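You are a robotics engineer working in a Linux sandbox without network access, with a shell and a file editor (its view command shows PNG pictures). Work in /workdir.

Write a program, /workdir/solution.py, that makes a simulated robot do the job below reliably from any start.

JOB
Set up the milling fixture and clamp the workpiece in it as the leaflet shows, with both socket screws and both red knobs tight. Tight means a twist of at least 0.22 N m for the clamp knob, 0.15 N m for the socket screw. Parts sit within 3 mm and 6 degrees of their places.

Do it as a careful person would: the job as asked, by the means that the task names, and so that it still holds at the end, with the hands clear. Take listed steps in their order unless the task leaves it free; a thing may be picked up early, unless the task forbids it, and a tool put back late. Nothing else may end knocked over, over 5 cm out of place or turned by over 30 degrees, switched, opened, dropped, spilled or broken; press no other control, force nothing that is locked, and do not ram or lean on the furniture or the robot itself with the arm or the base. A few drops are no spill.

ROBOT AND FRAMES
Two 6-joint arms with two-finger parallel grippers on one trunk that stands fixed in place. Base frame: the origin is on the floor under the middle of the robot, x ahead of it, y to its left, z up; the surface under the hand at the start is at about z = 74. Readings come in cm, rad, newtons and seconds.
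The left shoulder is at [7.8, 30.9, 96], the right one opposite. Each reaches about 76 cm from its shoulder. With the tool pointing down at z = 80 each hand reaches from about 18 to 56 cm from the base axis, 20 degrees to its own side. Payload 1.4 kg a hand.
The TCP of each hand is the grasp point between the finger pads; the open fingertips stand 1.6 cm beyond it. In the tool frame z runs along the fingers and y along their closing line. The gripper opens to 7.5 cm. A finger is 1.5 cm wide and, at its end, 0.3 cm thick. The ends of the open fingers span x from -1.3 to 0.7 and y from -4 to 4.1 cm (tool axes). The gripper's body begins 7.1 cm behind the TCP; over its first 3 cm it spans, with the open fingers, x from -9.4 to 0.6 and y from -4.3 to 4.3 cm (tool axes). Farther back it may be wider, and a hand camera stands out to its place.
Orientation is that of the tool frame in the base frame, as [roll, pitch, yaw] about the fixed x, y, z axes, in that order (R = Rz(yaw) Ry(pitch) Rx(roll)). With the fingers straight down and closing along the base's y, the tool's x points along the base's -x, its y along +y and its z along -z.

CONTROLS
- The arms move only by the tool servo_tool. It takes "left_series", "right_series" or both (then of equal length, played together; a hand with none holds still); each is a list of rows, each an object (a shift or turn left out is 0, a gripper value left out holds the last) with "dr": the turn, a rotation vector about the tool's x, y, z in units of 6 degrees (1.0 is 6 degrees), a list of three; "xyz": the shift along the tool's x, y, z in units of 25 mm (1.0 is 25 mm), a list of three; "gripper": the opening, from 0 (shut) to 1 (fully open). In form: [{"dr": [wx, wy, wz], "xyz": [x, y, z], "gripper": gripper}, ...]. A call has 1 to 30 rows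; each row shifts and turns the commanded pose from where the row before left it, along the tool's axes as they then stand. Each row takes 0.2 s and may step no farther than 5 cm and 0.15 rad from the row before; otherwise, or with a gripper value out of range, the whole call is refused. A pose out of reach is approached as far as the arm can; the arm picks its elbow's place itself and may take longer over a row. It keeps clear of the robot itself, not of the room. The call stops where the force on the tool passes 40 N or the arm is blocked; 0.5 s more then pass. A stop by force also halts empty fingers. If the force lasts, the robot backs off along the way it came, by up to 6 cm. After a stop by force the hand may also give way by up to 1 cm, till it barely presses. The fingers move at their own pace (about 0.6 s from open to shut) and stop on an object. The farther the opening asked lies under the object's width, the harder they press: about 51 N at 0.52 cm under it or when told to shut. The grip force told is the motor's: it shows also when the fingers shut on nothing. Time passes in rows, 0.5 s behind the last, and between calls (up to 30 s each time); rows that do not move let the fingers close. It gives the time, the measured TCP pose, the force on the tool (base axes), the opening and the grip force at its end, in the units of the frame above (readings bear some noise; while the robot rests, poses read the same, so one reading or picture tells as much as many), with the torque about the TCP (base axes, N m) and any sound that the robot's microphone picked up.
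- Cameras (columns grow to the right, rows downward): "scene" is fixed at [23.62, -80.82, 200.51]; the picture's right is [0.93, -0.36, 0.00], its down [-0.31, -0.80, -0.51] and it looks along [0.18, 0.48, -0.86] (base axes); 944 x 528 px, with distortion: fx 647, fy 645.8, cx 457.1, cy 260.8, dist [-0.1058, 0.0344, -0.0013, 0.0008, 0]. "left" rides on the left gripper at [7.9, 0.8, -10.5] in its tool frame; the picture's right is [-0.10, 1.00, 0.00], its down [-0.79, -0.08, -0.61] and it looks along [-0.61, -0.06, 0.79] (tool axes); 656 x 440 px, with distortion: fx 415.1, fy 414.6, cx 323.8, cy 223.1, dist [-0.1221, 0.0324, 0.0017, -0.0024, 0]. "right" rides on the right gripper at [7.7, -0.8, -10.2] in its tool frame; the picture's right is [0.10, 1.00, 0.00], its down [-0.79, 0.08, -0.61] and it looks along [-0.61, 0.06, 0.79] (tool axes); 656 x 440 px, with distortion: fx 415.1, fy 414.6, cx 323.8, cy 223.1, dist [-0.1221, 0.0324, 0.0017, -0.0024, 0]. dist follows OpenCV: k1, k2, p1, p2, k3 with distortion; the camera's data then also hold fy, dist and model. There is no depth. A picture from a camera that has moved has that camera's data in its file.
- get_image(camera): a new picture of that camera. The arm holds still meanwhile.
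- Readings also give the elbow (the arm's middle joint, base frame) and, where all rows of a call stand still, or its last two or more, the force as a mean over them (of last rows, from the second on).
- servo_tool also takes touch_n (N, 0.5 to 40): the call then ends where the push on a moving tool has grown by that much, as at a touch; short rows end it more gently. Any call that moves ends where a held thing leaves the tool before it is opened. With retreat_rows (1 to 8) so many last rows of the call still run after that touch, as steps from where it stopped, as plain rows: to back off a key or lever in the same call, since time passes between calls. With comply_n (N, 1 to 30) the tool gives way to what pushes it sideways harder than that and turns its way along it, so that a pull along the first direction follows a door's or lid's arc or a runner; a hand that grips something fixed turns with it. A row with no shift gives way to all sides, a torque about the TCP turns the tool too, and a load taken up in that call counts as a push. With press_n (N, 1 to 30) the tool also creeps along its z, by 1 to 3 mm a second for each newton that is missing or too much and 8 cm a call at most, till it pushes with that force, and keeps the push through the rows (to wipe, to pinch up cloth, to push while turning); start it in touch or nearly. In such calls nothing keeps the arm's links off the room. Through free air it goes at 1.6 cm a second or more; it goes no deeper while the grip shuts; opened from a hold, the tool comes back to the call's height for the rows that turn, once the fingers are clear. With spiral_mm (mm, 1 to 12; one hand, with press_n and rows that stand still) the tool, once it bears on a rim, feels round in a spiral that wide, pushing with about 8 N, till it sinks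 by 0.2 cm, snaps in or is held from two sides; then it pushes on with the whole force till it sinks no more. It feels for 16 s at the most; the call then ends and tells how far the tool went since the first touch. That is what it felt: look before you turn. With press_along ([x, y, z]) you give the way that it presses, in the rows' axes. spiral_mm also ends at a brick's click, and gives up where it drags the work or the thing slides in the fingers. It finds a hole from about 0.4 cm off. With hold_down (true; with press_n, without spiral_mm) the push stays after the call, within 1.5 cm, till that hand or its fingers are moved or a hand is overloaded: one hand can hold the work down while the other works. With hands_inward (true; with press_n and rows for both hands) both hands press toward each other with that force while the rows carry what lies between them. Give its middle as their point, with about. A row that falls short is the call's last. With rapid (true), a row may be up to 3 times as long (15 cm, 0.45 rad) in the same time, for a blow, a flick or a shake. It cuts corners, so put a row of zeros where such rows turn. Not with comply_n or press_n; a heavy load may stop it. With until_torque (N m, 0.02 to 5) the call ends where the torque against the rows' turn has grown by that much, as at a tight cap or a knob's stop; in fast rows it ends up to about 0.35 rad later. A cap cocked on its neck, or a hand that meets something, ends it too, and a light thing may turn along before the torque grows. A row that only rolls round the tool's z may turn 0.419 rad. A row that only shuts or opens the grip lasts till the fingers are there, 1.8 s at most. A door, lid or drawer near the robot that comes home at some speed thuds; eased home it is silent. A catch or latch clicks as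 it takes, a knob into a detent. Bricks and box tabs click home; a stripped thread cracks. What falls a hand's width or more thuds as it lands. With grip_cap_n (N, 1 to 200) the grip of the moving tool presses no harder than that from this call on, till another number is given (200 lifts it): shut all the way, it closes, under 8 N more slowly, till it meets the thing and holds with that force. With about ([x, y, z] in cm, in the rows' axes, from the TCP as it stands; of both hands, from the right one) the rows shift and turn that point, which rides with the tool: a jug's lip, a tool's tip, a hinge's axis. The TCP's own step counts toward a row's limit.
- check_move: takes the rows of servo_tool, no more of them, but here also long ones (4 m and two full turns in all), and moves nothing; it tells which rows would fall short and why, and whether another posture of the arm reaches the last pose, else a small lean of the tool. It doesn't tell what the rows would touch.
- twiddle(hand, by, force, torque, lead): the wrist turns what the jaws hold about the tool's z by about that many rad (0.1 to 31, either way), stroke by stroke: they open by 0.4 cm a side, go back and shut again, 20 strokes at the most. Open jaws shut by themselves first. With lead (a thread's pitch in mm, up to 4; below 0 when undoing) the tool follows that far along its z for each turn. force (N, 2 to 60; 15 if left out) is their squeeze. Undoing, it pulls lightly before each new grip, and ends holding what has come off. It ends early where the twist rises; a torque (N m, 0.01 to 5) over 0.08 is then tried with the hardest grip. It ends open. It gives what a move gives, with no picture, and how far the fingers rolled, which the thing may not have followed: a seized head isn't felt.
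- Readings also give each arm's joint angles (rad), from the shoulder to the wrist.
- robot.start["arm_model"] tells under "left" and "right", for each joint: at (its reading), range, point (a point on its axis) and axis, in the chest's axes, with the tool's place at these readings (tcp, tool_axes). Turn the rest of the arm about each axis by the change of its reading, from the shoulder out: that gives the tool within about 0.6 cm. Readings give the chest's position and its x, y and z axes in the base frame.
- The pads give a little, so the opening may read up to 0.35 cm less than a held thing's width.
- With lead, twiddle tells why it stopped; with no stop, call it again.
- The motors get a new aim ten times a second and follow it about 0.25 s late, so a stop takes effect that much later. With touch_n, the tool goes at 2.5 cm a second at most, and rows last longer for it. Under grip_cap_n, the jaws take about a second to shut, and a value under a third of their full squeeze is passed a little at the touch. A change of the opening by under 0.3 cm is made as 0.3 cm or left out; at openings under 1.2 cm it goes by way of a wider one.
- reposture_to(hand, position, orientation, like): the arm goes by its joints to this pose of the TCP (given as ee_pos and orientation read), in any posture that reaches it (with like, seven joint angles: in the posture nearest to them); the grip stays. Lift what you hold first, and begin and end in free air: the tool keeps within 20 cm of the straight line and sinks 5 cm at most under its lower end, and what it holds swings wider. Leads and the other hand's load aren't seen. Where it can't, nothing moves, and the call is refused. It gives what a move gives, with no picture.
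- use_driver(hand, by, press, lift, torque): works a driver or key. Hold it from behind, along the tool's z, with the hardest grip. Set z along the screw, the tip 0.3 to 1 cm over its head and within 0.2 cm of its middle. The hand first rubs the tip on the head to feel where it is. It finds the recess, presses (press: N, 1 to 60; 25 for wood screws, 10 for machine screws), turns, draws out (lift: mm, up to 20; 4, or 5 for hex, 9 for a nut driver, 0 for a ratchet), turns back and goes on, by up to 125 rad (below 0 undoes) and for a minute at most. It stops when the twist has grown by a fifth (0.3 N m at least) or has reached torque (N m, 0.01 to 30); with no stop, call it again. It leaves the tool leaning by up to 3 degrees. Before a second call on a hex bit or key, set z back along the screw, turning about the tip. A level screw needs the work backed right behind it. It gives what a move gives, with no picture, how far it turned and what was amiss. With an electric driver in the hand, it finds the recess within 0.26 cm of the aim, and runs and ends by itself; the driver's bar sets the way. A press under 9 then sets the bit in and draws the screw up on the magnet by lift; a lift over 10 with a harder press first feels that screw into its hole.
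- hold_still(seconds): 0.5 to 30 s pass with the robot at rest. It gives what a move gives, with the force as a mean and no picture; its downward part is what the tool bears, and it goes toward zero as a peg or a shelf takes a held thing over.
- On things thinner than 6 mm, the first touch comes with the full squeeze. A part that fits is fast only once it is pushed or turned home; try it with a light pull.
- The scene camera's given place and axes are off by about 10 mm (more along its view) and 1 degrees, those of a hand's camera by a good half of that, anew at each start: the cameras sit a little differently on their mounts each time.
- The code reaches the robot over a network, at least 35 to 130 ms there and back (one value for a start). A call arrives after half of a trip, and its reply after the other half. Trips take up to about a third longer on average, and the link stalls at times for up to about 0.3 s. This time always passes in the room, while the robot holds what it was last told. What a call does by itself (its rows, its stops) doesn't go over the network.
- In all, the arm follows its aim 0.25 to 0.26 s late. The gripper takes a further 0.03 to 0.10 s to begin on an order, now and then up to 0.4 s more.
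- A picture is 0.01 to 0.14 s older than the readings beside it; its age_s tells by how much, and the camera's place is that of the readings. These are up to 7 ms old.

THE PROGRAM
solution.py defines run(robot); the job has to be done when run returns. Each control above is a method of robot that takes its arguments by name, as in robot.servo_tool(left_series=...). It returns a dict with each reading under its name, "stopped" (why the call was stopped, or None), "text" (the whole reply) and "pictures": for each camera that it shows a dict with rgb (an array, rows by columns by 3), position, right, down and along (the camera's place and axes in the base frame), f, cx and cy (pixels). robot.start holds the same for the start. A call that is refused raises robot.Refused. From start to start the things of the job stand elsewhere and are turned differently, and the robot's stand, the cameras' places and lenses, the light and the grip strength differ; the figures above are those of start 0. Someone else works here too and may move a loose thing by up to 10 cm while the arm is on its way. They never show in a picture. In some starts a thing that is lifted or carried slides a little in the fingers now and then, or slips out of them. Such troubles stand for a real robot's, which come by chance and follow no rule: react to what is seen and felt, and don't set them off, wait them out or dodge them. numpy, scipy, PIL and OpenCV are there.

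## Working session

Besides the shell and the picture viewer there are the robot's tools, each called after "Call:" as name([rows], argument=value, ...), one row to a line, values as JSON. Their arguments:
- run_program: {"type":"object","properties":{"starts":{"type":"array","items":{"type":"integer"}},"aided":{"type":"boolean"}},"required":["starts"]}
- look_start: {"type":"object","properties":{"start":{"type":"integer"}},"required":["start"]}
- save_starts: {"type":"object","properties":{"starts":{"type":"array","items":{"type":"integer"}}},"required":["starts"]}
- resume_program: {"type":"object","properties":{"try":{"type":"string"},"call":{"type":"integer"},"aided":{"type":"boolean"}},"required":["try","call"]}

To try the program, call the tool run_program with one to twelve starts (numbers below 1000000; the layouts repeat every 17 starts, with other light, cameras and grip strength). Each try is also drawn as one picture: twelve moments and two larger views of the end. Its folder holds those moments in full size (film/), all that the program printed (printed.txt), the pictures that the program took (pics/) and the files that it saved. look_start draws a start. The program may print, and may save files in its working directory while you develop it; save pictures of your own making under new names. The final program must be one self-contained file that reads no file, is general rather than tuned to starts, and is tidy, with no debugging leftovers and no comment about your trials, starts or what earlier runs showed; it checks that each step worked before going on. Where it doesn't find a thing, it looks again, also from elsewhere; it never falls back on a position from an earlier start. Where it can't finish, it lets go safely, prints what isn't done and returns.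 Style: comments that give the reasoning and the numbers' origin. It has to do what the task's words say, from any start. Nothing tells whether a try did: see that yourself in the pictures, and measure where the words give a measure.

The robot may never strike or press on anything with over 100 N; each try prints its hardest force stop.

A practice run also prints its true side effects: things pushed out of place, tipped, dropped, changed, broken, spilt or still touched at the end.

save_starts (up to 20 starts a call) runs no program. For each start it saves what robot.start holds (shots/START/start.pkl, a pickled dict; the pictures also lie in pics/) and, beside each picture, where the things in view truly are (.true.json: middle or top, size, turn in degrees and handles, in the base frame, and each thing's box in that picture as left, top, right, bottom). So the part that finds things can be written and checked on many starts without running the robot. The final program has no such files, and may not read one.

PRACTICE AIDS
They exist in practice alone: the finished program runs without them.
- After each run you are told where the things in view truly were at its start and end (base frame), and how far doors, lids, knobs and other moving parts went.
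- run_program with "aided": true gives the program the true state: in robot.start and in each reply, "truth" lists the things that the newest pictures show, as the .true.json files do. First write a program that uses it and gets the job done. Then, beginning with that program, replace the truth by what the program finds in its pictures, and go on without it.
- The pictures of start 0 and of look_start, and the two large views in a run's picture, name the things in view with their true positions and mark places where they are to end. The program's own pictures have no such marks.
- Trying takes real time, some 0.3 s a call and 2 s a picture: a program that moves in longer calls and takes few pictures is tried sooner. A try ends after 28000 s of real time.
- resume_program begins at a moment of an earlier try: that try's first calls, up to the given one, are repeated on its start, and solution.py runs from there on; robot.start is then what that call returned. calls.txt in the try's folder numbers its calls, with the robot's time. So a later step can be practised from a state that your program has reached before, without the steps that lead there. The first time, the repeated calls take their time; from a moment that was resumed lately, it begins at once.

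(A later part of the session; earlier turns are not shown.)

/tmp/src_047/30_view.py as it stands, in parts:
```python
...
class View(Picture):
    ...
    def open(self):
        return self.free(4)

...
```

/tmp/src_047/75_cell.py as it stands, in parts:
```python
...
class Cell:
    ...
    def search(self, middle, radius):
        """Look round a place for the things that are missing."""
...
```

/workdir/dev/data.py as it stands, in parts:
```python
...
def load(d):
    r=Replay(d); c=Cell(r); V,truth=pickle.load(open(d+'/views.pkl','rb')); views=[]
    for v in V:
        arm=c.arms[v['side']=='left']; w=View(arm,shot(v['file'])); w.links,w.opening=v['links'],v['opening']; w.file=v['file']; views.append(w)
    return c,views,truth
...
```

Call:
run_program(starts=[100,101,102,103,104,105,106,107,108,109], aided=false)

```text
start 100: the program ran to its end; ended at 2743 s after 1495 calls; force stops 0; side effects: none; picture: runs/047_start100/film.png
truly, at the start (base frame, cm): rest button middle [25.6, 9.9, 75.2], turned 80.0 degrees; rest button middle [30.4, 12.7, 75.2], turned 22.0 degrees; shoulder pin middle [62.1, 1.7, 75.9], turned 14.0 degrees; shoulder pin middle [49.6, 33.3, 75.9], turned -89.0 degrees; heel post middle [36.5, 47.5, 76.1], turned -119.0 degrees; heel post middle [50.5, 39.8, 76.1], turned -32.0 degrees; tooling ball middle [58.0, 0.5, 76.1], turned -88.0 degrees; aluminum workpiece middle [50.4, 23.4, 74.9], turned -116.0 degrees; strap clamp middle [34.7, -21.8, 74.6], turned 107.0 degrees; thick washer middle [40.1, -36.8, 74.4], turned -79.0 degrees; strap clamp middle [27.5, -3.3, 74.6], turned 150.0 degrees; thick washer middle [38.6, -49.1, 74.4], turned -43.0 degrees; setting block middle [62.5, -20.9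, 74.8], turned 89.0 degrees; clamp knob middle [33.1, -31.1, 75.2], turned -118.0 degrees; clamp knob middle [27.7, -19.7, 75.2], turned 75.0 degrees; socket screw middle [27.7, -10.9, 74.5], turned 147.0 degrees
truly, at the end (base frame, cm): shoulder pin middle [43.2, 3.8, 76.7], turned -180.0 degrees; tooling ball middle [48.3, -5.8, 76.9], turned -106.0 degrees; aluminum workpiece middle [41.7, 0.0, 78.1], turned 90.0 degrees; strap clamp middle [41.7, -8.1, 79.6], turned -91.0 degrees; strap clamp middle [41.7, 8.1, 79.6], turned 91.0 degrees; thick washer middle [41.7, 7.8, 80.6], turned 90.0 degrees; setting block middle [48.3, 4.5, 76.8], turned 90.0 degrees; clamp knob middle [41.7, 7.8, 82.2], turned -145.0 degrees; clamp knob middle [41.7, -7.8, 82.2], turned -85.0 degrees; socket screw middle [48.3, 6.4, 76.9], turned 46.0 degrees; socket screw middle [48.3, 2.8, 76.9], turned -106.0 degrees; plug block middle [35.0, 30.0, 75.0], turned -90.0 degrees; yellow hex key middle [52.0, -35.0, 79.5], turned 0.0 degrees
The fixture is set up and the workpiece is clamped.

start 101: the program ran to its end; ended at 4251 s after 2541 calls; force stops 1, the hardest at 40 N; side effects: none; picture: runs/047_start101/film.png
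truly, at the start (base frame, cm): rest button middle [38.7, 14.2, 75.2], turned 123.0 degrees; rest button middle [51.5, 36.0, 75.2], turned 13.0 degrees; shoulder pin middle [43.6, 43.1, 75.9], turned -9.0 degrees; shoulder pin middle [32.6, 5.9, 75.9], turned -66.0 degrees; heel post middle [58.5, 40.8, 76.1], turned -123.0 degrees; heel post middle [43.2, 47.7, 76.1], turned 165.0 degrees; tooling ball middle [60.4, -1.7, 76.1], turned 54.0 degrees; aluminum workpiece middle [62.6, 26.3, 74.9], turned 178.0 degrees; strap clamp middle [39.2, -47.3, 74.6], turned 161.0 degrees; thick washer middle [32.5, -14.7, 74.4], turned -131.0 degrees; strap clamp middle [46.4, -19.8, 74.6], turned 179.0 degrees; thick washer middle [66.6, 0.6, 74.4], turned 90.0 degrees; setting block middle [33.0, -3.0, 74.8], turned 70.0 degrees; clamp knob middle [47.0, -31.1, 75.2], turned -136.0 degrees; clamp knob middle [72.8, -26.0, 75.2], turned 21.0 degrees; socket screw middle [46.6, -41.2, 74.5], turned 160.0 degrees
truly, at the end (base frame, cm): shoulder pin middle [45.2, -3.8, 76.7], turned -63.0 degrees; heel post middle [46.7, 10.8, 76.9], turned 0.0 degrees; tooling ball middle [53.3, -5.8, 76.9], turned 53.0 degrees; aluminum workpiece middle [46.7, 0.0, 78.1], turned 90.0 degrees; strap clamp middle [46.6, -8.0, 79.6], turned -90.0 degrees; thick washer middle [46.7, 7.8, 80.6], turned -104.0 degrees; strap clamp middle [46.8, 8.0, 79.6], turned 89.0 degrees; thick washer middle [46.7, -7.7, 80.6], turned 42.0 degrees; setting block middle [53.2, 4.6, 76.8], turned 90.0 degrees; clamp knob middle [46.7, 7.8, 82.2], turned -154.0 degrees; socket screw middle [53.3, 2.8, 76.9], turned 99.0 degrees; socket screw middle [53.3, 6.4, 76.9], turned 77.0 degrees; plug block middle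 [40.0, 30.0, 75.0], turned -90.0 degrees
Giving up: the clamp knob is not found
Not done: fit the clamp knob

start 102: the program ran to its end; ended at 3247 s after 1838 calls; force stops 0; side effects: none; picture: runs/047_start102/film.png
truly, at the start (base frame, cm): rest button middle [56.0, 19.0, 75.2], turned -86.0 degrees; rest button middle [43.6, 13.3, 75.2], turned -178.0 degrees; shoulder pin middle [61.1, 23.4, 75.9], turned 106.0 degrees; shoulder pin middle [54.6, 13.0, 75.9], turned 173.0 degrees; heel post middle [32.3, 36.0, 76.1], turned 127.0 degrees; heel post middle [37.0, 10.3, 76.1], turned -26.0 degrees; tooling ball middle [62.5, 30.4, 76.1], turned -54.0 degrees; aluminum workpiece middle [62.9, 9.9, 74.9], turned -131.0 degrees; strap clamp middle [31.6, -9.9, 74.6], turned 115.0 degrees; thick washer middle [56.5, -53.5, 74.4], turned 152.0 degrees; strap clamp middle [34.8, -43.7, 74.6], turned 113.0 degrees; thick washer middle [65.0, -24.8, 74.4], turned -133.0 degrees; setting block middle [46.4, -30.0, 74.8], turned 67.0 degrees; clamp knob middle [36.5, -22.0, 75.2], turned 49.0 degrees; clamp knob middle [44.1, -41.9, 75.2], turned -138.0 degrees; socket screw middle [37.9, -29.4, 74.5], turned -153.0 degrees
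truly, at the end (base frame, cm): shoulder pin middle [48.2, -1.2, 76.7], turned 144.0 degrees; heel post middle [46.7, -15.8, 76.9], turned 19.0 degrees; tooling ball middle [53.3, -10.8, 76.9], turned -96.0 degrees; aluminum workpiece middle [46.7, -5.0, 78.1], turned -90.0 degrees; strap clamp middle [46.7, 3.0, 79.6], turned 90.0 degrees; thick washer middle [46.7, 2.8, 80.6], turned -134.0 degrees; strap clamp middle [46.7, -13.1, 79.6], turned -90.0 degrees; thick washer middle [46.7, -12.7, 80.6], turned -120.0 degrees; setting block middle [53.4, -0.4, 76.8], turned 91.0 degrees; clamp knob middle [46.7, -12.8, 82.2], turned -24.0 degrees; clamp knob middle [46.7, 2.8, 82.2], turned -154.0 degrees; socket screw middle [53.3, 1.4, 76.9], turned -120.0 degrees; socket screw middle [53.3, -2.2, 76.9], turned -63.0 degrees; yellow hex key middle [55.2, -42.8, 79.5], turned 2.0 degrees
The fixture is set up and the workpiece is clamped.

start 103: the program ran to its end; ended at 3431 s after 1874 calls; force stops 1, the hardest at 40 N; side effects: none; picture: runs/047_start103/film.png
truly, at the start (base frame, cm): rest button middle [48.1, 43.6, 75.2], turned 163.0 degrees; rest button middle [50.8, 52.1, 75.2], turned -52.0 degrees; shoulder pin middle [59.5, 23.9, 75.9], turned -45.0 degrees; shoulder pin middle [36.4, 21.4, 75.9], turned -6.0 degrees; heel post middle [53.0, 33.4, 76.1], turned -62.0 degrees; heel post middle [32.5, 18.8, 76.1], turned 40.0 degrees; tooling ball middle [59.8, 10.3, 76.1], turned -5.0 degrees; aluminum workpiece middle [68.3, 36.8, 74.9], turned -128.0 degrees; strap clamp middle [35.1, 0.0, 74.6], turned -11.0 degrees; thick washer middle [47.4, -29.9, 74.4], turned -118.0 degrees; strap clamp middle [41.4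, -12.9, 74.6], turned 136.0 degrees; thick washer middle [47.0, -36.1, 74.4], turned -166.0 degrees; setting block middle [39.5, 9.6, 74.8], turned -101.0 degrees; clamp knob middle [31.4, -29.1, 75.2], turned -1.0 degrees; clamp knob middle [36.8, -23.2, 75.2], turned 19.0 degrees; socket screw middle [68.0, -35.8, 74.5], turned -28.0 degrees
truly, at the end (base frame, cm): shoulder pin middle [48.2, 8.8, 76.7], turned -97.0 degrees; heel post middle [46.7, 15.8, 76.9], turned -152.0 degrees; heel post middle [46.7, -5.8, 76.9], turned 71.0 degrees; tooling ball middle [53.3, -0.8, 76.9], turned -5.0 degrees; aluminum workpiece middle [46.7, 5.0, 78.1], turned 90.0 degrees; strap clamp middle [46.7, 13.0, 79.6], turned 90.0 degrees; thick washer middle [46.6, 12.8, 80.6], turned -30.0 degrees; strap clamp middle [46.6, -3.0, 79.6], turned -91.0 degrees; thick washer middle [46.6, -2.8, 80.6], turned -168.0 degrees; setting block middle [53.3, 9.7, 76.8], turned -92.0 degrees; clamp knob middle [46.7, -2.8, 82.2], turned 83.0 degrees; clamp knob middle [46.7, 12.8, 82.2], turned -28.0 degrees; socket screw middle [53.3, 11.4, 76.9], turned -41.0 degrees; socket screw middle [53.3, 7.8, 76.9], turned 30.0 degrees; plug block middle [36.5, 36.6, 75.0], turned -107.0 degrees
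The fixture is set up and the workpiece is clamped.

start 104: the program ran to its end; ended at 2970 s after 1602 calls; force stops 0; side effects: none; picture: runs/047_start104/film.png
truly, at the start (base frame, cm): rest button middle [44.9, 10.5, 75.2], turned 15.0 degrees; rest button middle [49.3, 12.2, 75.2], turned 18.0 degrees; shoulder pin middle [27.0, -6.5, 75.9], turned 65.0 degrees; shoulder pin middle [52.5, 3.0, 75.9], turned 97.0 degrees; heel post middle [58.2, 0.6, 76.1], turned 33.0 degrees; heel post middle [44.4, 5.2, 76.1], turned -66.0 degrees; tooling ball middle [42.6, 20.0, 76.1], turned -49.0 degrees; aluminum workpiece middle [55.3, 25.3, 74.9], turned -112.0 degrees; strap clamp middle [29.7, -23.7, 74.6], turned -20.0 degrees; thick washer middle [48.3, -65.5, 74.4], turned 173.0 degrees; strap clamp middle [27.1, -46.3, 74.6], turned -66.0 degrees; thick washer middle [34.8, -48.2, 74.4], turned 97.0 degrees; setting block middle [55.4, -7.1, 74.8], turned 59.0 degrees; clamp knob middle [48.1, -58.8, 75.2], turned -27.0 degrees; clamp knob middle [66.3, -30.7, 75.2], turned -147.0 degrees; socket screw middle [54.9, -19.3, 74.5], turned -41.0 degrees
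truly, at the end (base frame, cm): shoulder pin middle [43.2, -11.2, 76.7], turned 6.0 degrees; shoulder pin middle [40.2, -18.8, 76.7], turned 35.0 degrees; heel post middle [41.7, -25.8, 76.9], turned 78.0 degrees; heel post middle [41.7, -4.2, 76.9], turned -97.0 degrees; tooling ball middle [48.3, -20.8, 76.9], turned -62.0 degrees; aluminum workpiece middle [41.7, -15.0, 78.1], turned 90.0 degrees; strap clamp middle [41.7, -22.9, 79.6], turned -90.0 degrees; thick washer middle [41.6, -22.8, 80.6], turned 174.0 degrees; strap clamp middle [41.8, -7.0, 79.6], turned 90.0 degrees; thick washer middle [41.7, -7.2, 80.6], turned -174.0 degrees; setting block middle [48.2, -10.3, 76.8], turned 90.0 degrees; clamp knob middle [41.7, -7.2, 82.2], turned 86.0 degrees; clamp knob middle [41.7, -22.8, 82.2], turned -84.0 degrees; socket screw middle [48.3, -12.2, 76.9], turned -70.0 degrees; socket screw middle [48.3, -8.6, 76.9], turned -41.0 degrees; yellow hex key middle [42.0, -50.4, 79.5], turned 2.0 degrees
The fixture is set up and the workpiece is clamped.

start 105: the program ran to its end; ended at 3597 s after 2098 calls; force stops 0; side effects: none; picture: runs/047_start105/film.png
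truly, at the start (base frame, cm): rest button middle [56.8, 4.3, 75.8], turned -13.0 degrees; rest button middle [35.6, 21.2, 75.2], turned 28.0 degrees; shoulder pin middle [38.3, 7.0, 75.9], turned -81.0 degrees; shoulder pin middle [36.4, 2.6, 75.9], turned 80.0 degrees; heel post middle [60.3, 21.4, 76.1], turned -115.0 degrees; heel post middle [67.1, -11.4, 76.1], turned 176.0 degrees; tooling ball middle [52.9, 23.8, 76.1], turned 130.0 degrees; aluminum workpiece middle [73.6, 2.2, 74.9], turned 88.0 degrees; strap clamp middle [55.0, -38.4, 74.6], turned 92.0 degrees; thick washer middle [41.1, -25.9, 74.4], turned 74.0 degrees; strap clamp middle [69.8, -25.0, 74.6], turned 150.0 degrees; setting block middle [43.5, -49.5, 74.8], turned -93.0 degrees; clamp knob middle [37.6, -40.8, 75.2], turned 124.0 degrees; clamp knob middle [50.2, -52.7, 75.2], turned 35.0 degrees; socket screw middle [56.8, -30.0, 74.5], turned 126.0 degrees; socket screw middle [40.7, -14.0, 74.5], turned -180.0 degrees
truly, at the end (base frame, cm): shoulder pin middle [53.2, -6.2, 76.7], turned 51.0 degrees; heel post middle [51.7, 0.8, 76.9], turned 170.0 degrees; heel post middle [51.7, -20.8, 76.9], turned 175.0 degrees; tooling ball middle [58.3, -15.8, 76.9], turned 82.0 degrees; aluminum workpiece middle [51.7, -10.0, 78.1], turned 90.0 degrees; strap clamp middle [51.8, -2.0, 79.6], turned 89.0 degrees; thick washer middle [51.7, -17.8, 80.6], turned 29.0 degrees; strap clamp middle [51.7, -18.0, 79.6], turned -90.0 degrees; thick washer middle [51.8, -2.2, 80.6], turned -96.0 degrees; setting block middle [58.4, -5.3, 76.8], turned -90.0 degrees; clamp knob middle [51.7, -17.8, 82.2], turned 158.0 degrees; clamp knob middle [51.7, -2.2, 82.2], turned 94.0 degrees; socket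 screw middle [58.3, -7.2, 76.9], turned -147.0 degrees; socket screw middle [58.3, -3.6, 76.9], turned -121.0 degrees
The fixture is set up and the workpiece is clamped.

start 106: the program ran to its end; ended at 2495 s after 1356 calls; force stops 0; side effects: none; picture: runs/047_start106/film.png
truly, at the start (base frame, cm): rest button middle [61.3, 13.2, 75.2], turned 100.0 degrees; rest button middle [24.0, 21.3, 75.2], turned 17.0 degrees; shoulder pin middle [33.3, 5.3, 75.9], turned 175.0 degrees; shoulder pin middle [52.3, 21.8, 75.9], turned -83.0 degrees; heel post middle [29.3, 5.6, 76.1], turned 91.0 degrees; heel post middle [24.0, 4.1, 76.1], turned -130.0 degrees; tooling ball middle [26.4, 0.5, 76.1], turned 107.0 degrees; aluminum workpiece middle [51.4, 12.2, 74.9], turned -47.0 degrees; strap clamp middle [26.7, -8.2, 74.6], turned -78.0 degrees; thick washer middle [58.9, -23.0, 74.4], turned -52.0 degrees; strap clamp middle [37.0, -62.4, 74.6], turned 28.0 degrees; thick washer middle [42.5, -39.0, 74.4], turned 105.0 degrees; setting block middle [44.0, -29.3, 74.8], turned 10.0 degrees; clamp knob middle [30.2, -47.4, 75.2], turned 160.0 degrees; clamp knob middle [27.7, -23.8, 75.2], turned 19.0 degrees; socket screw middle [46.0, -53.1, 74.5], turned -29.0 degrees
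truly, at the end (base frame, cm): shoulder pin middle [40.2, -13.8, 76.7], turned 129.0 degrees; shoulder pin middle [43.2, -6.2, 76.7], turned -129.0 degrees; heel post middle [41.7, -20.8, 76.9], turned -176.0 degrees; tooling ball middle [48.3, -15.8, 76.9], turned 30.0 degrees; aluminum workpiece middle [41.7, -10.0, 78.1], turned -90.0 degrees; strap clamp middle [41.7, -18.1, 79.6], turned -90.0 degrees; thick washer middle [41.7, -17.7, 80.6], turned -68.0 degrees; strap clamp middle [41.7, -2.0, 79.6], turned 89.0 degrees; thick washer middle [41.8, -2.2, 80.6], turned 103.0 degrees; setting block middle [48.2, -5.5, 76.8], turned 90.0 degrees; clamp knob middle [41.7, -2.2, 82.2], turned 157.0 degrees; clamp knob middle [41.7, -17.8, 82.2], turned 34.0 degrees; socket screw middle [48.3, -3.6, 76.9], turned -101.0 degrees; socket screw middle [48.3, -7.2, 76.9], turned -179.0 degrees
The fixture is set up and the workpiece is clamped.

start 107: the program ran to its end; ended at 2629 s after 1426 calls; force stops 0; side effects: none; picture: runs/047_start107/film.png
truly, at the start (base frame, cm): rest button middle [31.7, 6.7, 75.2], turned 179.0 degrees; rest button middle [31.4, -19.8, 75.2], turned 24.0 degrees; shoulder pin middle [30.1, 2.6, 75.9], turned -107.0 degrees; shoulder pin middle [39.3, 36.7, 75.9], turned -80.0 degrees; heel post middle [46.4, 13.0, 76.1], turned 105.0 degrees; heel post middle [33.3, 11.6, 76.1], turned 69.0 degrees; tooling ball middle [58.9, -3.9, 76.1], turned 54.0 degrees; aluminum workpiece middle [54.6, 17.2, 74.9], turned -116.0 degrees; strap clamp middle [61.5, -31.5, 74.6], turned -46.0 degrees; thick washer middle [33.8, -48.8, 74.4], turned -158.0 degrees; strap clamp middle [39.6, -26.6, 74.6],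 turned -83.0 degrees; thick washer middle [28.3, -30.7, 74.4], turned 7.0 degrees; setting block middle [29.4, -41.1, 74.8], turned 98.0 degrees; clamp knob middle [41.9, -48.2, 75.2], turned 105.0 degrees; clamp knob middle [39.5, -35.5, 75.2], turned 40.0 degrees; socket screw middle [29.2, -11.1, 74.5], turned 175.0 degrees
truly, at the end (base frame, cm): shoulder pin middle [43.2, -1.2, 76.7], turned -138.0 degrees; shoulder pin middle [40.2, -8.8, 76.7], turned 161.0 degrees; heel post middle [41.7, -15.8, 76.9], turned 100.0 degrees; tooling ball middle [48.3, -10.8, 76.9], turned 57.0 degrees; aluminum workpiece middle [41.7, -5.0, 78.1], turned 90.0 degrees; strap clamp middle [41.6, -13.0, 79.6], turned -91.0 degrees; thick washer middle [41.7, 2.8, 80.6], turned -145.0 degrees; strap clamp middle [41.7, 3.0, 79.6], turned 90.0 degrees; thick washer middle [41.6, -12.8, 80.6], turned -54.0 degrees; setting block middle [48.3, -0.3, 76.8], turned -93.0 degrees; clamp knob middle [41.7, 2.8, 82.2], turned -157.0 degrees; clamp knob middle [41.7, -12.8, 82.2], turned -27.0 degrees; socket screw middle [48.3, 1.4, 76.9], turned 176.0 degrees; socket screw middle [48.3, -2.2, 76.9], turned -104.0 degrees; yellow hex key middle [50.1, -35.8, 79.5], turned -7.0 degrees; plug block middle [35.0, 25.0, 75.0], turned -90.0 degrees
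The fixture is set up and the workpiece is clamped.

start 108: the program ran to its end; ended at 3771 s after 2166 calls; force stops 0; side effects: none; picture: runs/047_start108/film.png
truly, at the start (base frame, cm): rest button middle [52.3, 26.7, 75.2], turned -98.0 degrees; rest button middle [34.6, 35.2, 75.2], turned -111.0 degrees; shoulder pin middle [58.7, 26.7, 75.9], turned 33.0 degrees; shoulder pin middle [40.2, -0.6, 75.9], turned -42.0 degrees; heel post middle [63.6, 5.0, 74.8], turned 85.0 degrees; heel post middle [57.4, 36.3, 76.1], turned 25.0 degrees; tooling ball middle [36.7, 29.4, 76.1], turned 116.0 degrees; aluminum workpiece middle [67.6, 14.1, 74.9], turned 172.0 degrees; strap clamp middle [40.7, -44.0, 74.6], turned -12.0 degrees; thick washer middle [42.5, -23.3, 74.4], turned 142.0 degrees; strap clamp middle [34.6, -10.9, 74.6], turned 76.0 degrees; thick washer middle [49.5, -46.2, 74.4], turned -63.0 degrees; setting block middle [72.4, -33.7, 74.8], turned 35.0 degrees; clamp knob middle [42.1, -10.7, 75.2], turned -9.0 degrees; clamp knob middle [39.1, -30.9, 75.2], turned 108.0 degrees; socket screw middle [49.9, -23.9, 74.5], turned -88.0 degrees
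truly, at the end (base frame, cm): shoulder pin middle [53.2, -1.2, 76.7], turned -28.0 degrees; heel post middle [51.7, 5.8, 76.9], turned -64.0 degrees; aluminum workpiece middle [51.7, -5.0, 78.1], turned 90.0 degrees; strap clamp middle [51.7, 3.0, 79.6], turned 90.0 degrees; thick washer middle [51.8, 2.8, 80.6], turned -34.0 degrees; setting block middle [58.3, -0.3, 76.8], turned 88.0 degrees; clamp knob middle [51.7, 2.8, 82.2], turned 38.0 degrees; socket screw middle [58.3, 1.4, 76.9], turned -145.0 degrees; socket screw middle [58.3, -2.2, 76.9], turned 146.0 degrees
The fixture is set up and the workpiece is clamped.

start 109: the program ran to its end; ended at 2635 s after 1465 calls; force stops 0; side effects: none; picture: runs/047_start109/film.png
truly, at the start (base frame, cm): rest button middle [51.4, 29.3, 75.2], turned 86.0 degrees; rest button middle [59.6, 22.4, 75.2], turned 135.0 degrees; shoulder pin middle [33.3, 5.7, 75.9], turned -114.0 degrees; shoulder pin middle [32.1, 30.7, 75.9], turned -14.0 degrees; heel post middle [50.5, 24.7, 76.1], turned -106.0 degrees; heel post middle [38.0, 6.3, 76.1], turned -26.0 degrees; tooling ball middle [30.6, 22.5, 76.1], turned 44.0 degrees; aluminum workpiece middle [63.8, 13.6, 74.9], turned 54.0 degrees; strap clamp middle [34.8, -23.9, 74.6], turned 159.0 degrees; thick washer middle [45.2, -32.1, 74.4], turned -47.0 degrees; strap clamp middle [33.1, -32.7, 74.6], turned 0.0 degrees; thick washer middle [50.0, -53.5, 74.4], turned -105.0 degrees; setting block middle [36.5, -8.7, 74.8], turned 105.0 degrees; clamp knob middle [37.9, -42.2, 75.2], turned -172.0 degrees; clamp knob middle [39.1, -56.1, 75.2], turned 78.0 degrees; socket screw middle [47.9, -39.0, 74.5], turned 121.0 degrees
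truly, at the end (base frame, cm): shoulder pin middle [48.2, -6.2, 76.7], turned -174.0 degrees; heel post middle [46.7, -20.8, 76.9], turned 18.0 degrees; tooling ball middle [53.3, -15.8, 76.9], turned -3.0 degrees; aluminum workpiece middle [46.7, -10.0, 78.1], turned -90.0 degrees; strap clamp middle [46.6, -18.0, 79.6], turned -90.0 degrees; thick washer middle [46.7, -17.8, 80.6], turned -77.0 degrees; strap clamp middle [46.7, -1.9, 79.6], turned 90.0 degrees; thick washer middle [46.7, -2.2, 80.6], turned -45.0 degrees; setting block middle [53.4, -5.5, 76.8], turned 90.0 degrees; clamp knob middle [46.7, -17.8, 82.2], turned 157.0 degrees; clamp knob middle [46.7, -2.2, 82.2], turned 161.0 degrees; socket screw middle [53.3, -3.6, 76.9], turned -155.0 degrees; socket screw middle [53.3, -7.2, 76.9], turned -50.0 degrees; yellow hex key middle [56.3, -43.5, 79.5], turned 5.0 degrees
The fixture is set up and the workpiece is clamped.
```

View /workdir/runs/047_start101/film.png

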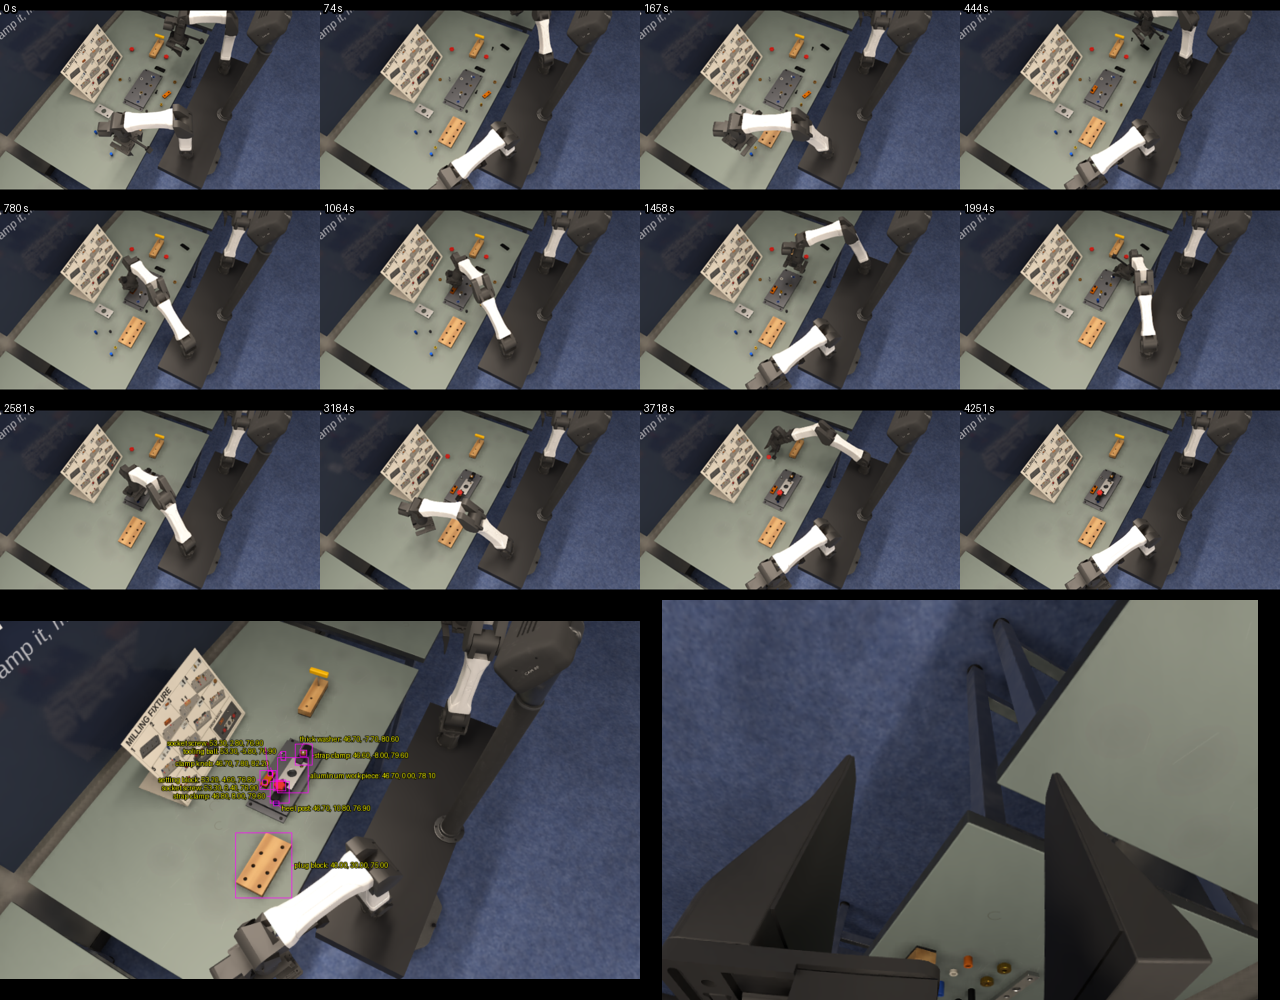

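View /workdir/runs/047_start108/film.png

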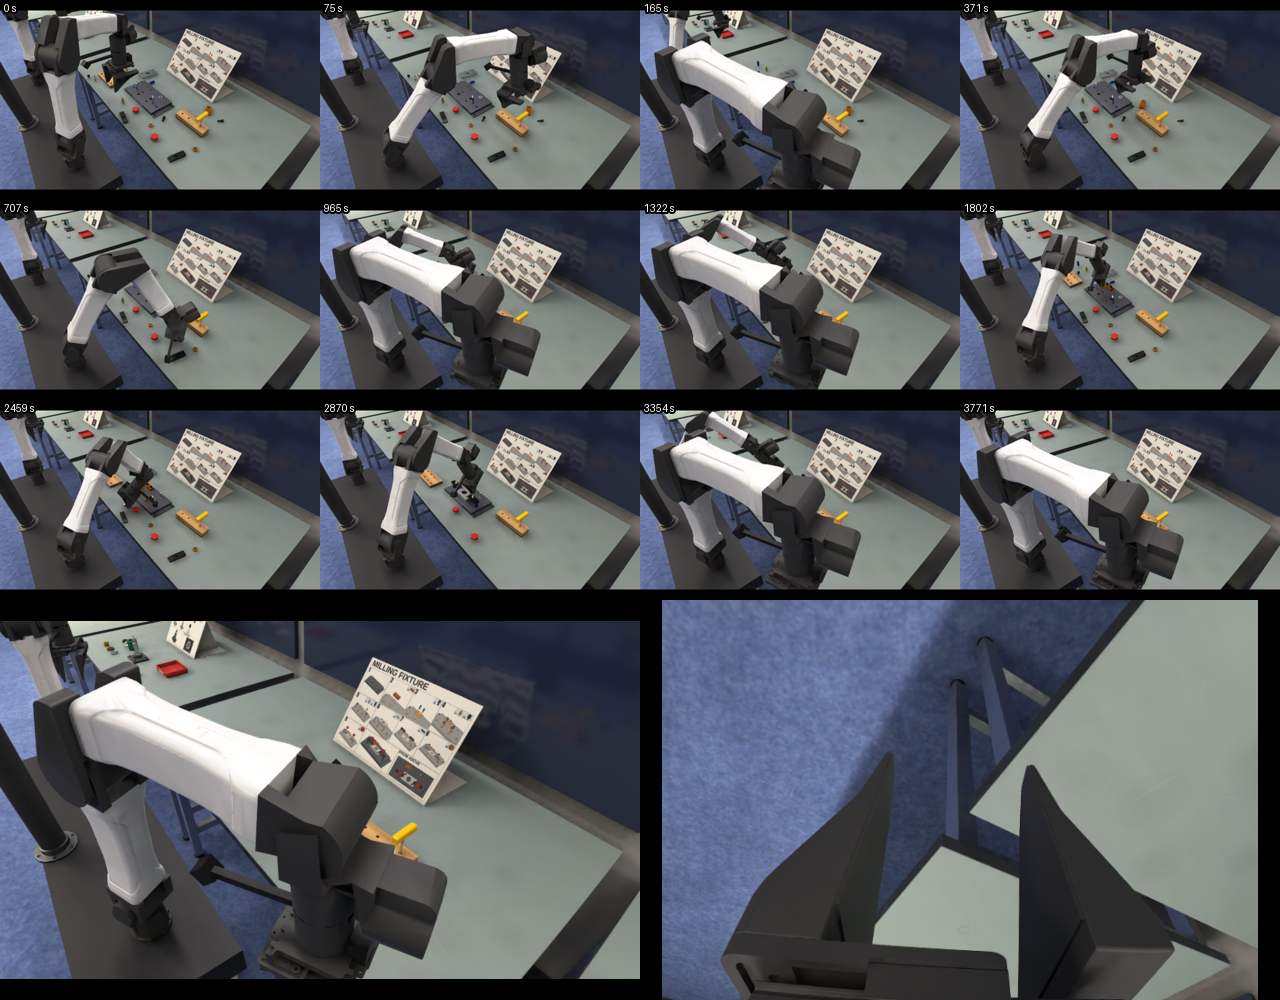

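```bash
cd /workdir; ls runs/047_start101 runs/047_start101/film; ls runs/047_start101/pics | wc -l; ls runs/047_start101/pics | tail -5; tail -3 runs/047_start101/calls.txt; grep -v "servo_tool$\|hold_still$\|get_image$\|reposture_to$" runs/047_start10[13]/calls.txt | head
```

```text
runs/047_start101:
calls.txt
film
film.png
pics
printed.txt
solution.py

runs/047_start101/film:
00_0s.png
01_74s.png
02_167s.png
03_444s.png
04_780s.png
05_1064s.png
06_1458s.png
07_1994s.png
08_2581s.png
09_3184s.png
10_3718s.png
11_4251s.png
918
991_left.png
994_left.json
994_left.png
997_left.json
997_left.png
2539 4241.3 s hold_still
2540 4241.4 s get_image
2541 4251.1 s servo_tool
```

```bash
cd /workdir && cat > dev/t63.py <<'EOF'
import sys,glob,cv2,numpy as np,re,json
run,a,b=sys.argv[1],int(sys.argv[2]),int(sys.argv[3]); step=int(sys.argv[4]) if len(sys.argv)>4 else 1
w=int(sys.argv[5]) if len(sys.argv)>5 else 328
fs=sorted((int(re.search(r'(\d+)_',f.split('/')[-1]).group(1)),f) for f in glob.glob(f'runs/{run}/pics/*.png'))
fs=[x for x in fs if a<=x[0]<=b][::step]
ims=[]
for n,f in fs:
    im=cv2.resize(cv2.imread(f),(w,int(w*440/656)),interpolation=cv2.INTER_AREA); cv2.putText(im,f.split('/')[-1][:-4],(4,16),0,.5,(0,255,255),2); ims.append(im)
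n=1640//w
while len(ims)%n: ims.append(ims[0]*0)
cv2.imwrite('v/a.png',np.vstack([np.hstack(ims[i:i+n]) for i in range(0,len(ims),n)])); print(len(fs))
EOF
python3 - <<'EOF'
import glob,json,re
fs=sorted((int(re.search(r'(\d+)_',f.split('/')[-1]).group(1)),f) for f in glob.glob('/workdir/runs/047_start101/pics/*.json'))
T={int(l.split()[0]):float(l.split()[1]) for l in open('/workdir/runs/047_start101/calls.txt')}
print(list(json.load(open(fs[-1][1])).keys()))
print(' '.join(f'{n}{f[-10]}:{T.get(n,0):.0f}' for n,f in fs if T.get(n,0)>2700))
EOF
```

```text
['position', 'right', 'down', 'along', 'f', 'cx', 'cy', 'fy', 'dist', 'model', 'age_s']
1700r:2938 1713r:2957 1717r:2961 1720r:2969 1723r:2973 1726r:2977 1729r:2980 1732r:2984 1738r:3004 1752r:3031 1756r:3037 1759r:3041 1762r:3046 1765r:3052 1768r:3055 1774r:3061 1779r:3070 1782r:3075 1786r:3080 1789r:3084 1792r:3088 1796r:3093 1799r:3097 1802r:3101 1805r:3104 1808r:3108 1814r:3117 1818r:3123 1826r:3134 1830r:3140 1834r:3146 1837r:3151 1840r:3157 1843r:3162 1846r:3168 1850r:3176 1854r:3181 1857r:3184 1860r:3188 1863r:3192 1866r:3196 1870r:3202 1873r:3206 1876r:3210 1879r:3214 1882r:3220 1885r:3224 1888r:3228 1891r:3232 1895r:3237 1898r:3241 1901r:3246 1904r:3252 1907r:3258 1910r:3264 1914r:3269 1917r:3272 1920r:3276 1925_:3285 1928_:3288 1931_:3293 1936_:3299 1939_:3302 1942_:3306 1945_:3309 1948_:3313 1951_:3319 1954_:3323 1958_:3330 1961_:3333 1964_:3337 1967_:3341 1970_:3345 1973_:3349 1977_:3355 1980_:3360 1983_:3363 1986_:3368 1990_:3377 1994_:3385 1997_:3390 2000_:3394 2003_:3398 2006_:3402 2009_:3407 2012_:3411 2016_:3416 2019_:3420 2022_:3425 2025_:3430 2028_:3435 2031_:3439 2034_:3442 2038_:3447 2041_:3451 2044_:3455 2047_:3459 2050_:3472 2054_:3478 2057_:3484 2061_:3497 2064_:3502 2067_:3511 2070_:3515 2077r:3528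 2080r:3533 2083r:3541 2086r:3544 2089r:3549 2092r:3553 2095r:3557 2099r:3562 2102r:3570 2105r:3573 2108r:3585 2111r:3590 2114r:3593 2118r:3600 2121r:3604 2124r:3608 2127r:3611 2132r:3619 2135r:3635 2143r:3648 2148r:3662 2151r:3671 2164r:3690 2168r:3694 2171r:3698 2174r:3710 2177r:3714 2180r:3724 2184r:3731 2189r:3739 2192r:3745 2196r:3754 2199r:3757 2202r:3761 2206r:3766 2209r:3768 2212r:3773 2218r:3780 2222r:3787 2234r:3809 2238r:3815 2241r:3819 2244r:3823 2247r:3828 2250r:3833 2256r:3842 2262r:3849 2265r:3854 2279r:3873 2287r:3883 2292r:3889 2299r:3899 2302r:3903 2305r:3908 2310r:3917 2314r:3922 2318r:3926 2321r:3930 2324r:3934 2327r:3943 2331r:3949 2335r:3953 2338r:3956 2341r:3961 2344r:3964 2347r:3969 2350r:3973 2353r:3978 2357r:3982 2360r:3986 2363r:3990 2366r:3996 2369r:4000 2372r:4004 2375r:4008 2379r:4012 2382r:4016 2385r:4020 2388r:4024 2392r:4032 2395r:4036 2399r:4041 2402r:4046 2405r:4050 2410_:4057 2413_:4061 2416_:4065 2419_:4069 2422_:4072 2425_:4077 2429_:4082 2432_:4086 2435_:4092 2438_:4096 2441_:4100 2444_:4104 2448_:4110 2451_:4114 2454_:4117 2457_:4122 2460_:4126 2463_:4130 2466_:4134 2469_:4138 2474_:4144 2477_:4148 2480_:4152 2483_:4157 2486_:4162 2489_:4168 2492_:4174 2496_:4179 2499_:4183 2502_:4187 2505_:4191 2508_:4195 2511_:4199 2514_:4204 2518_:4208 2521_:4213 2524_:4218 2527_:4221 2530_:4224 2533_:4229 2536_:4234 2539_:4241
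```

```bash
cd /workdir && python3 dev/t63.py 047_start101 1700 1830 1 328 && cp v/a.png v/b.png && python3 dev/t63.py 047_start101 2130 2310 1 273
```

```text
30
38
```

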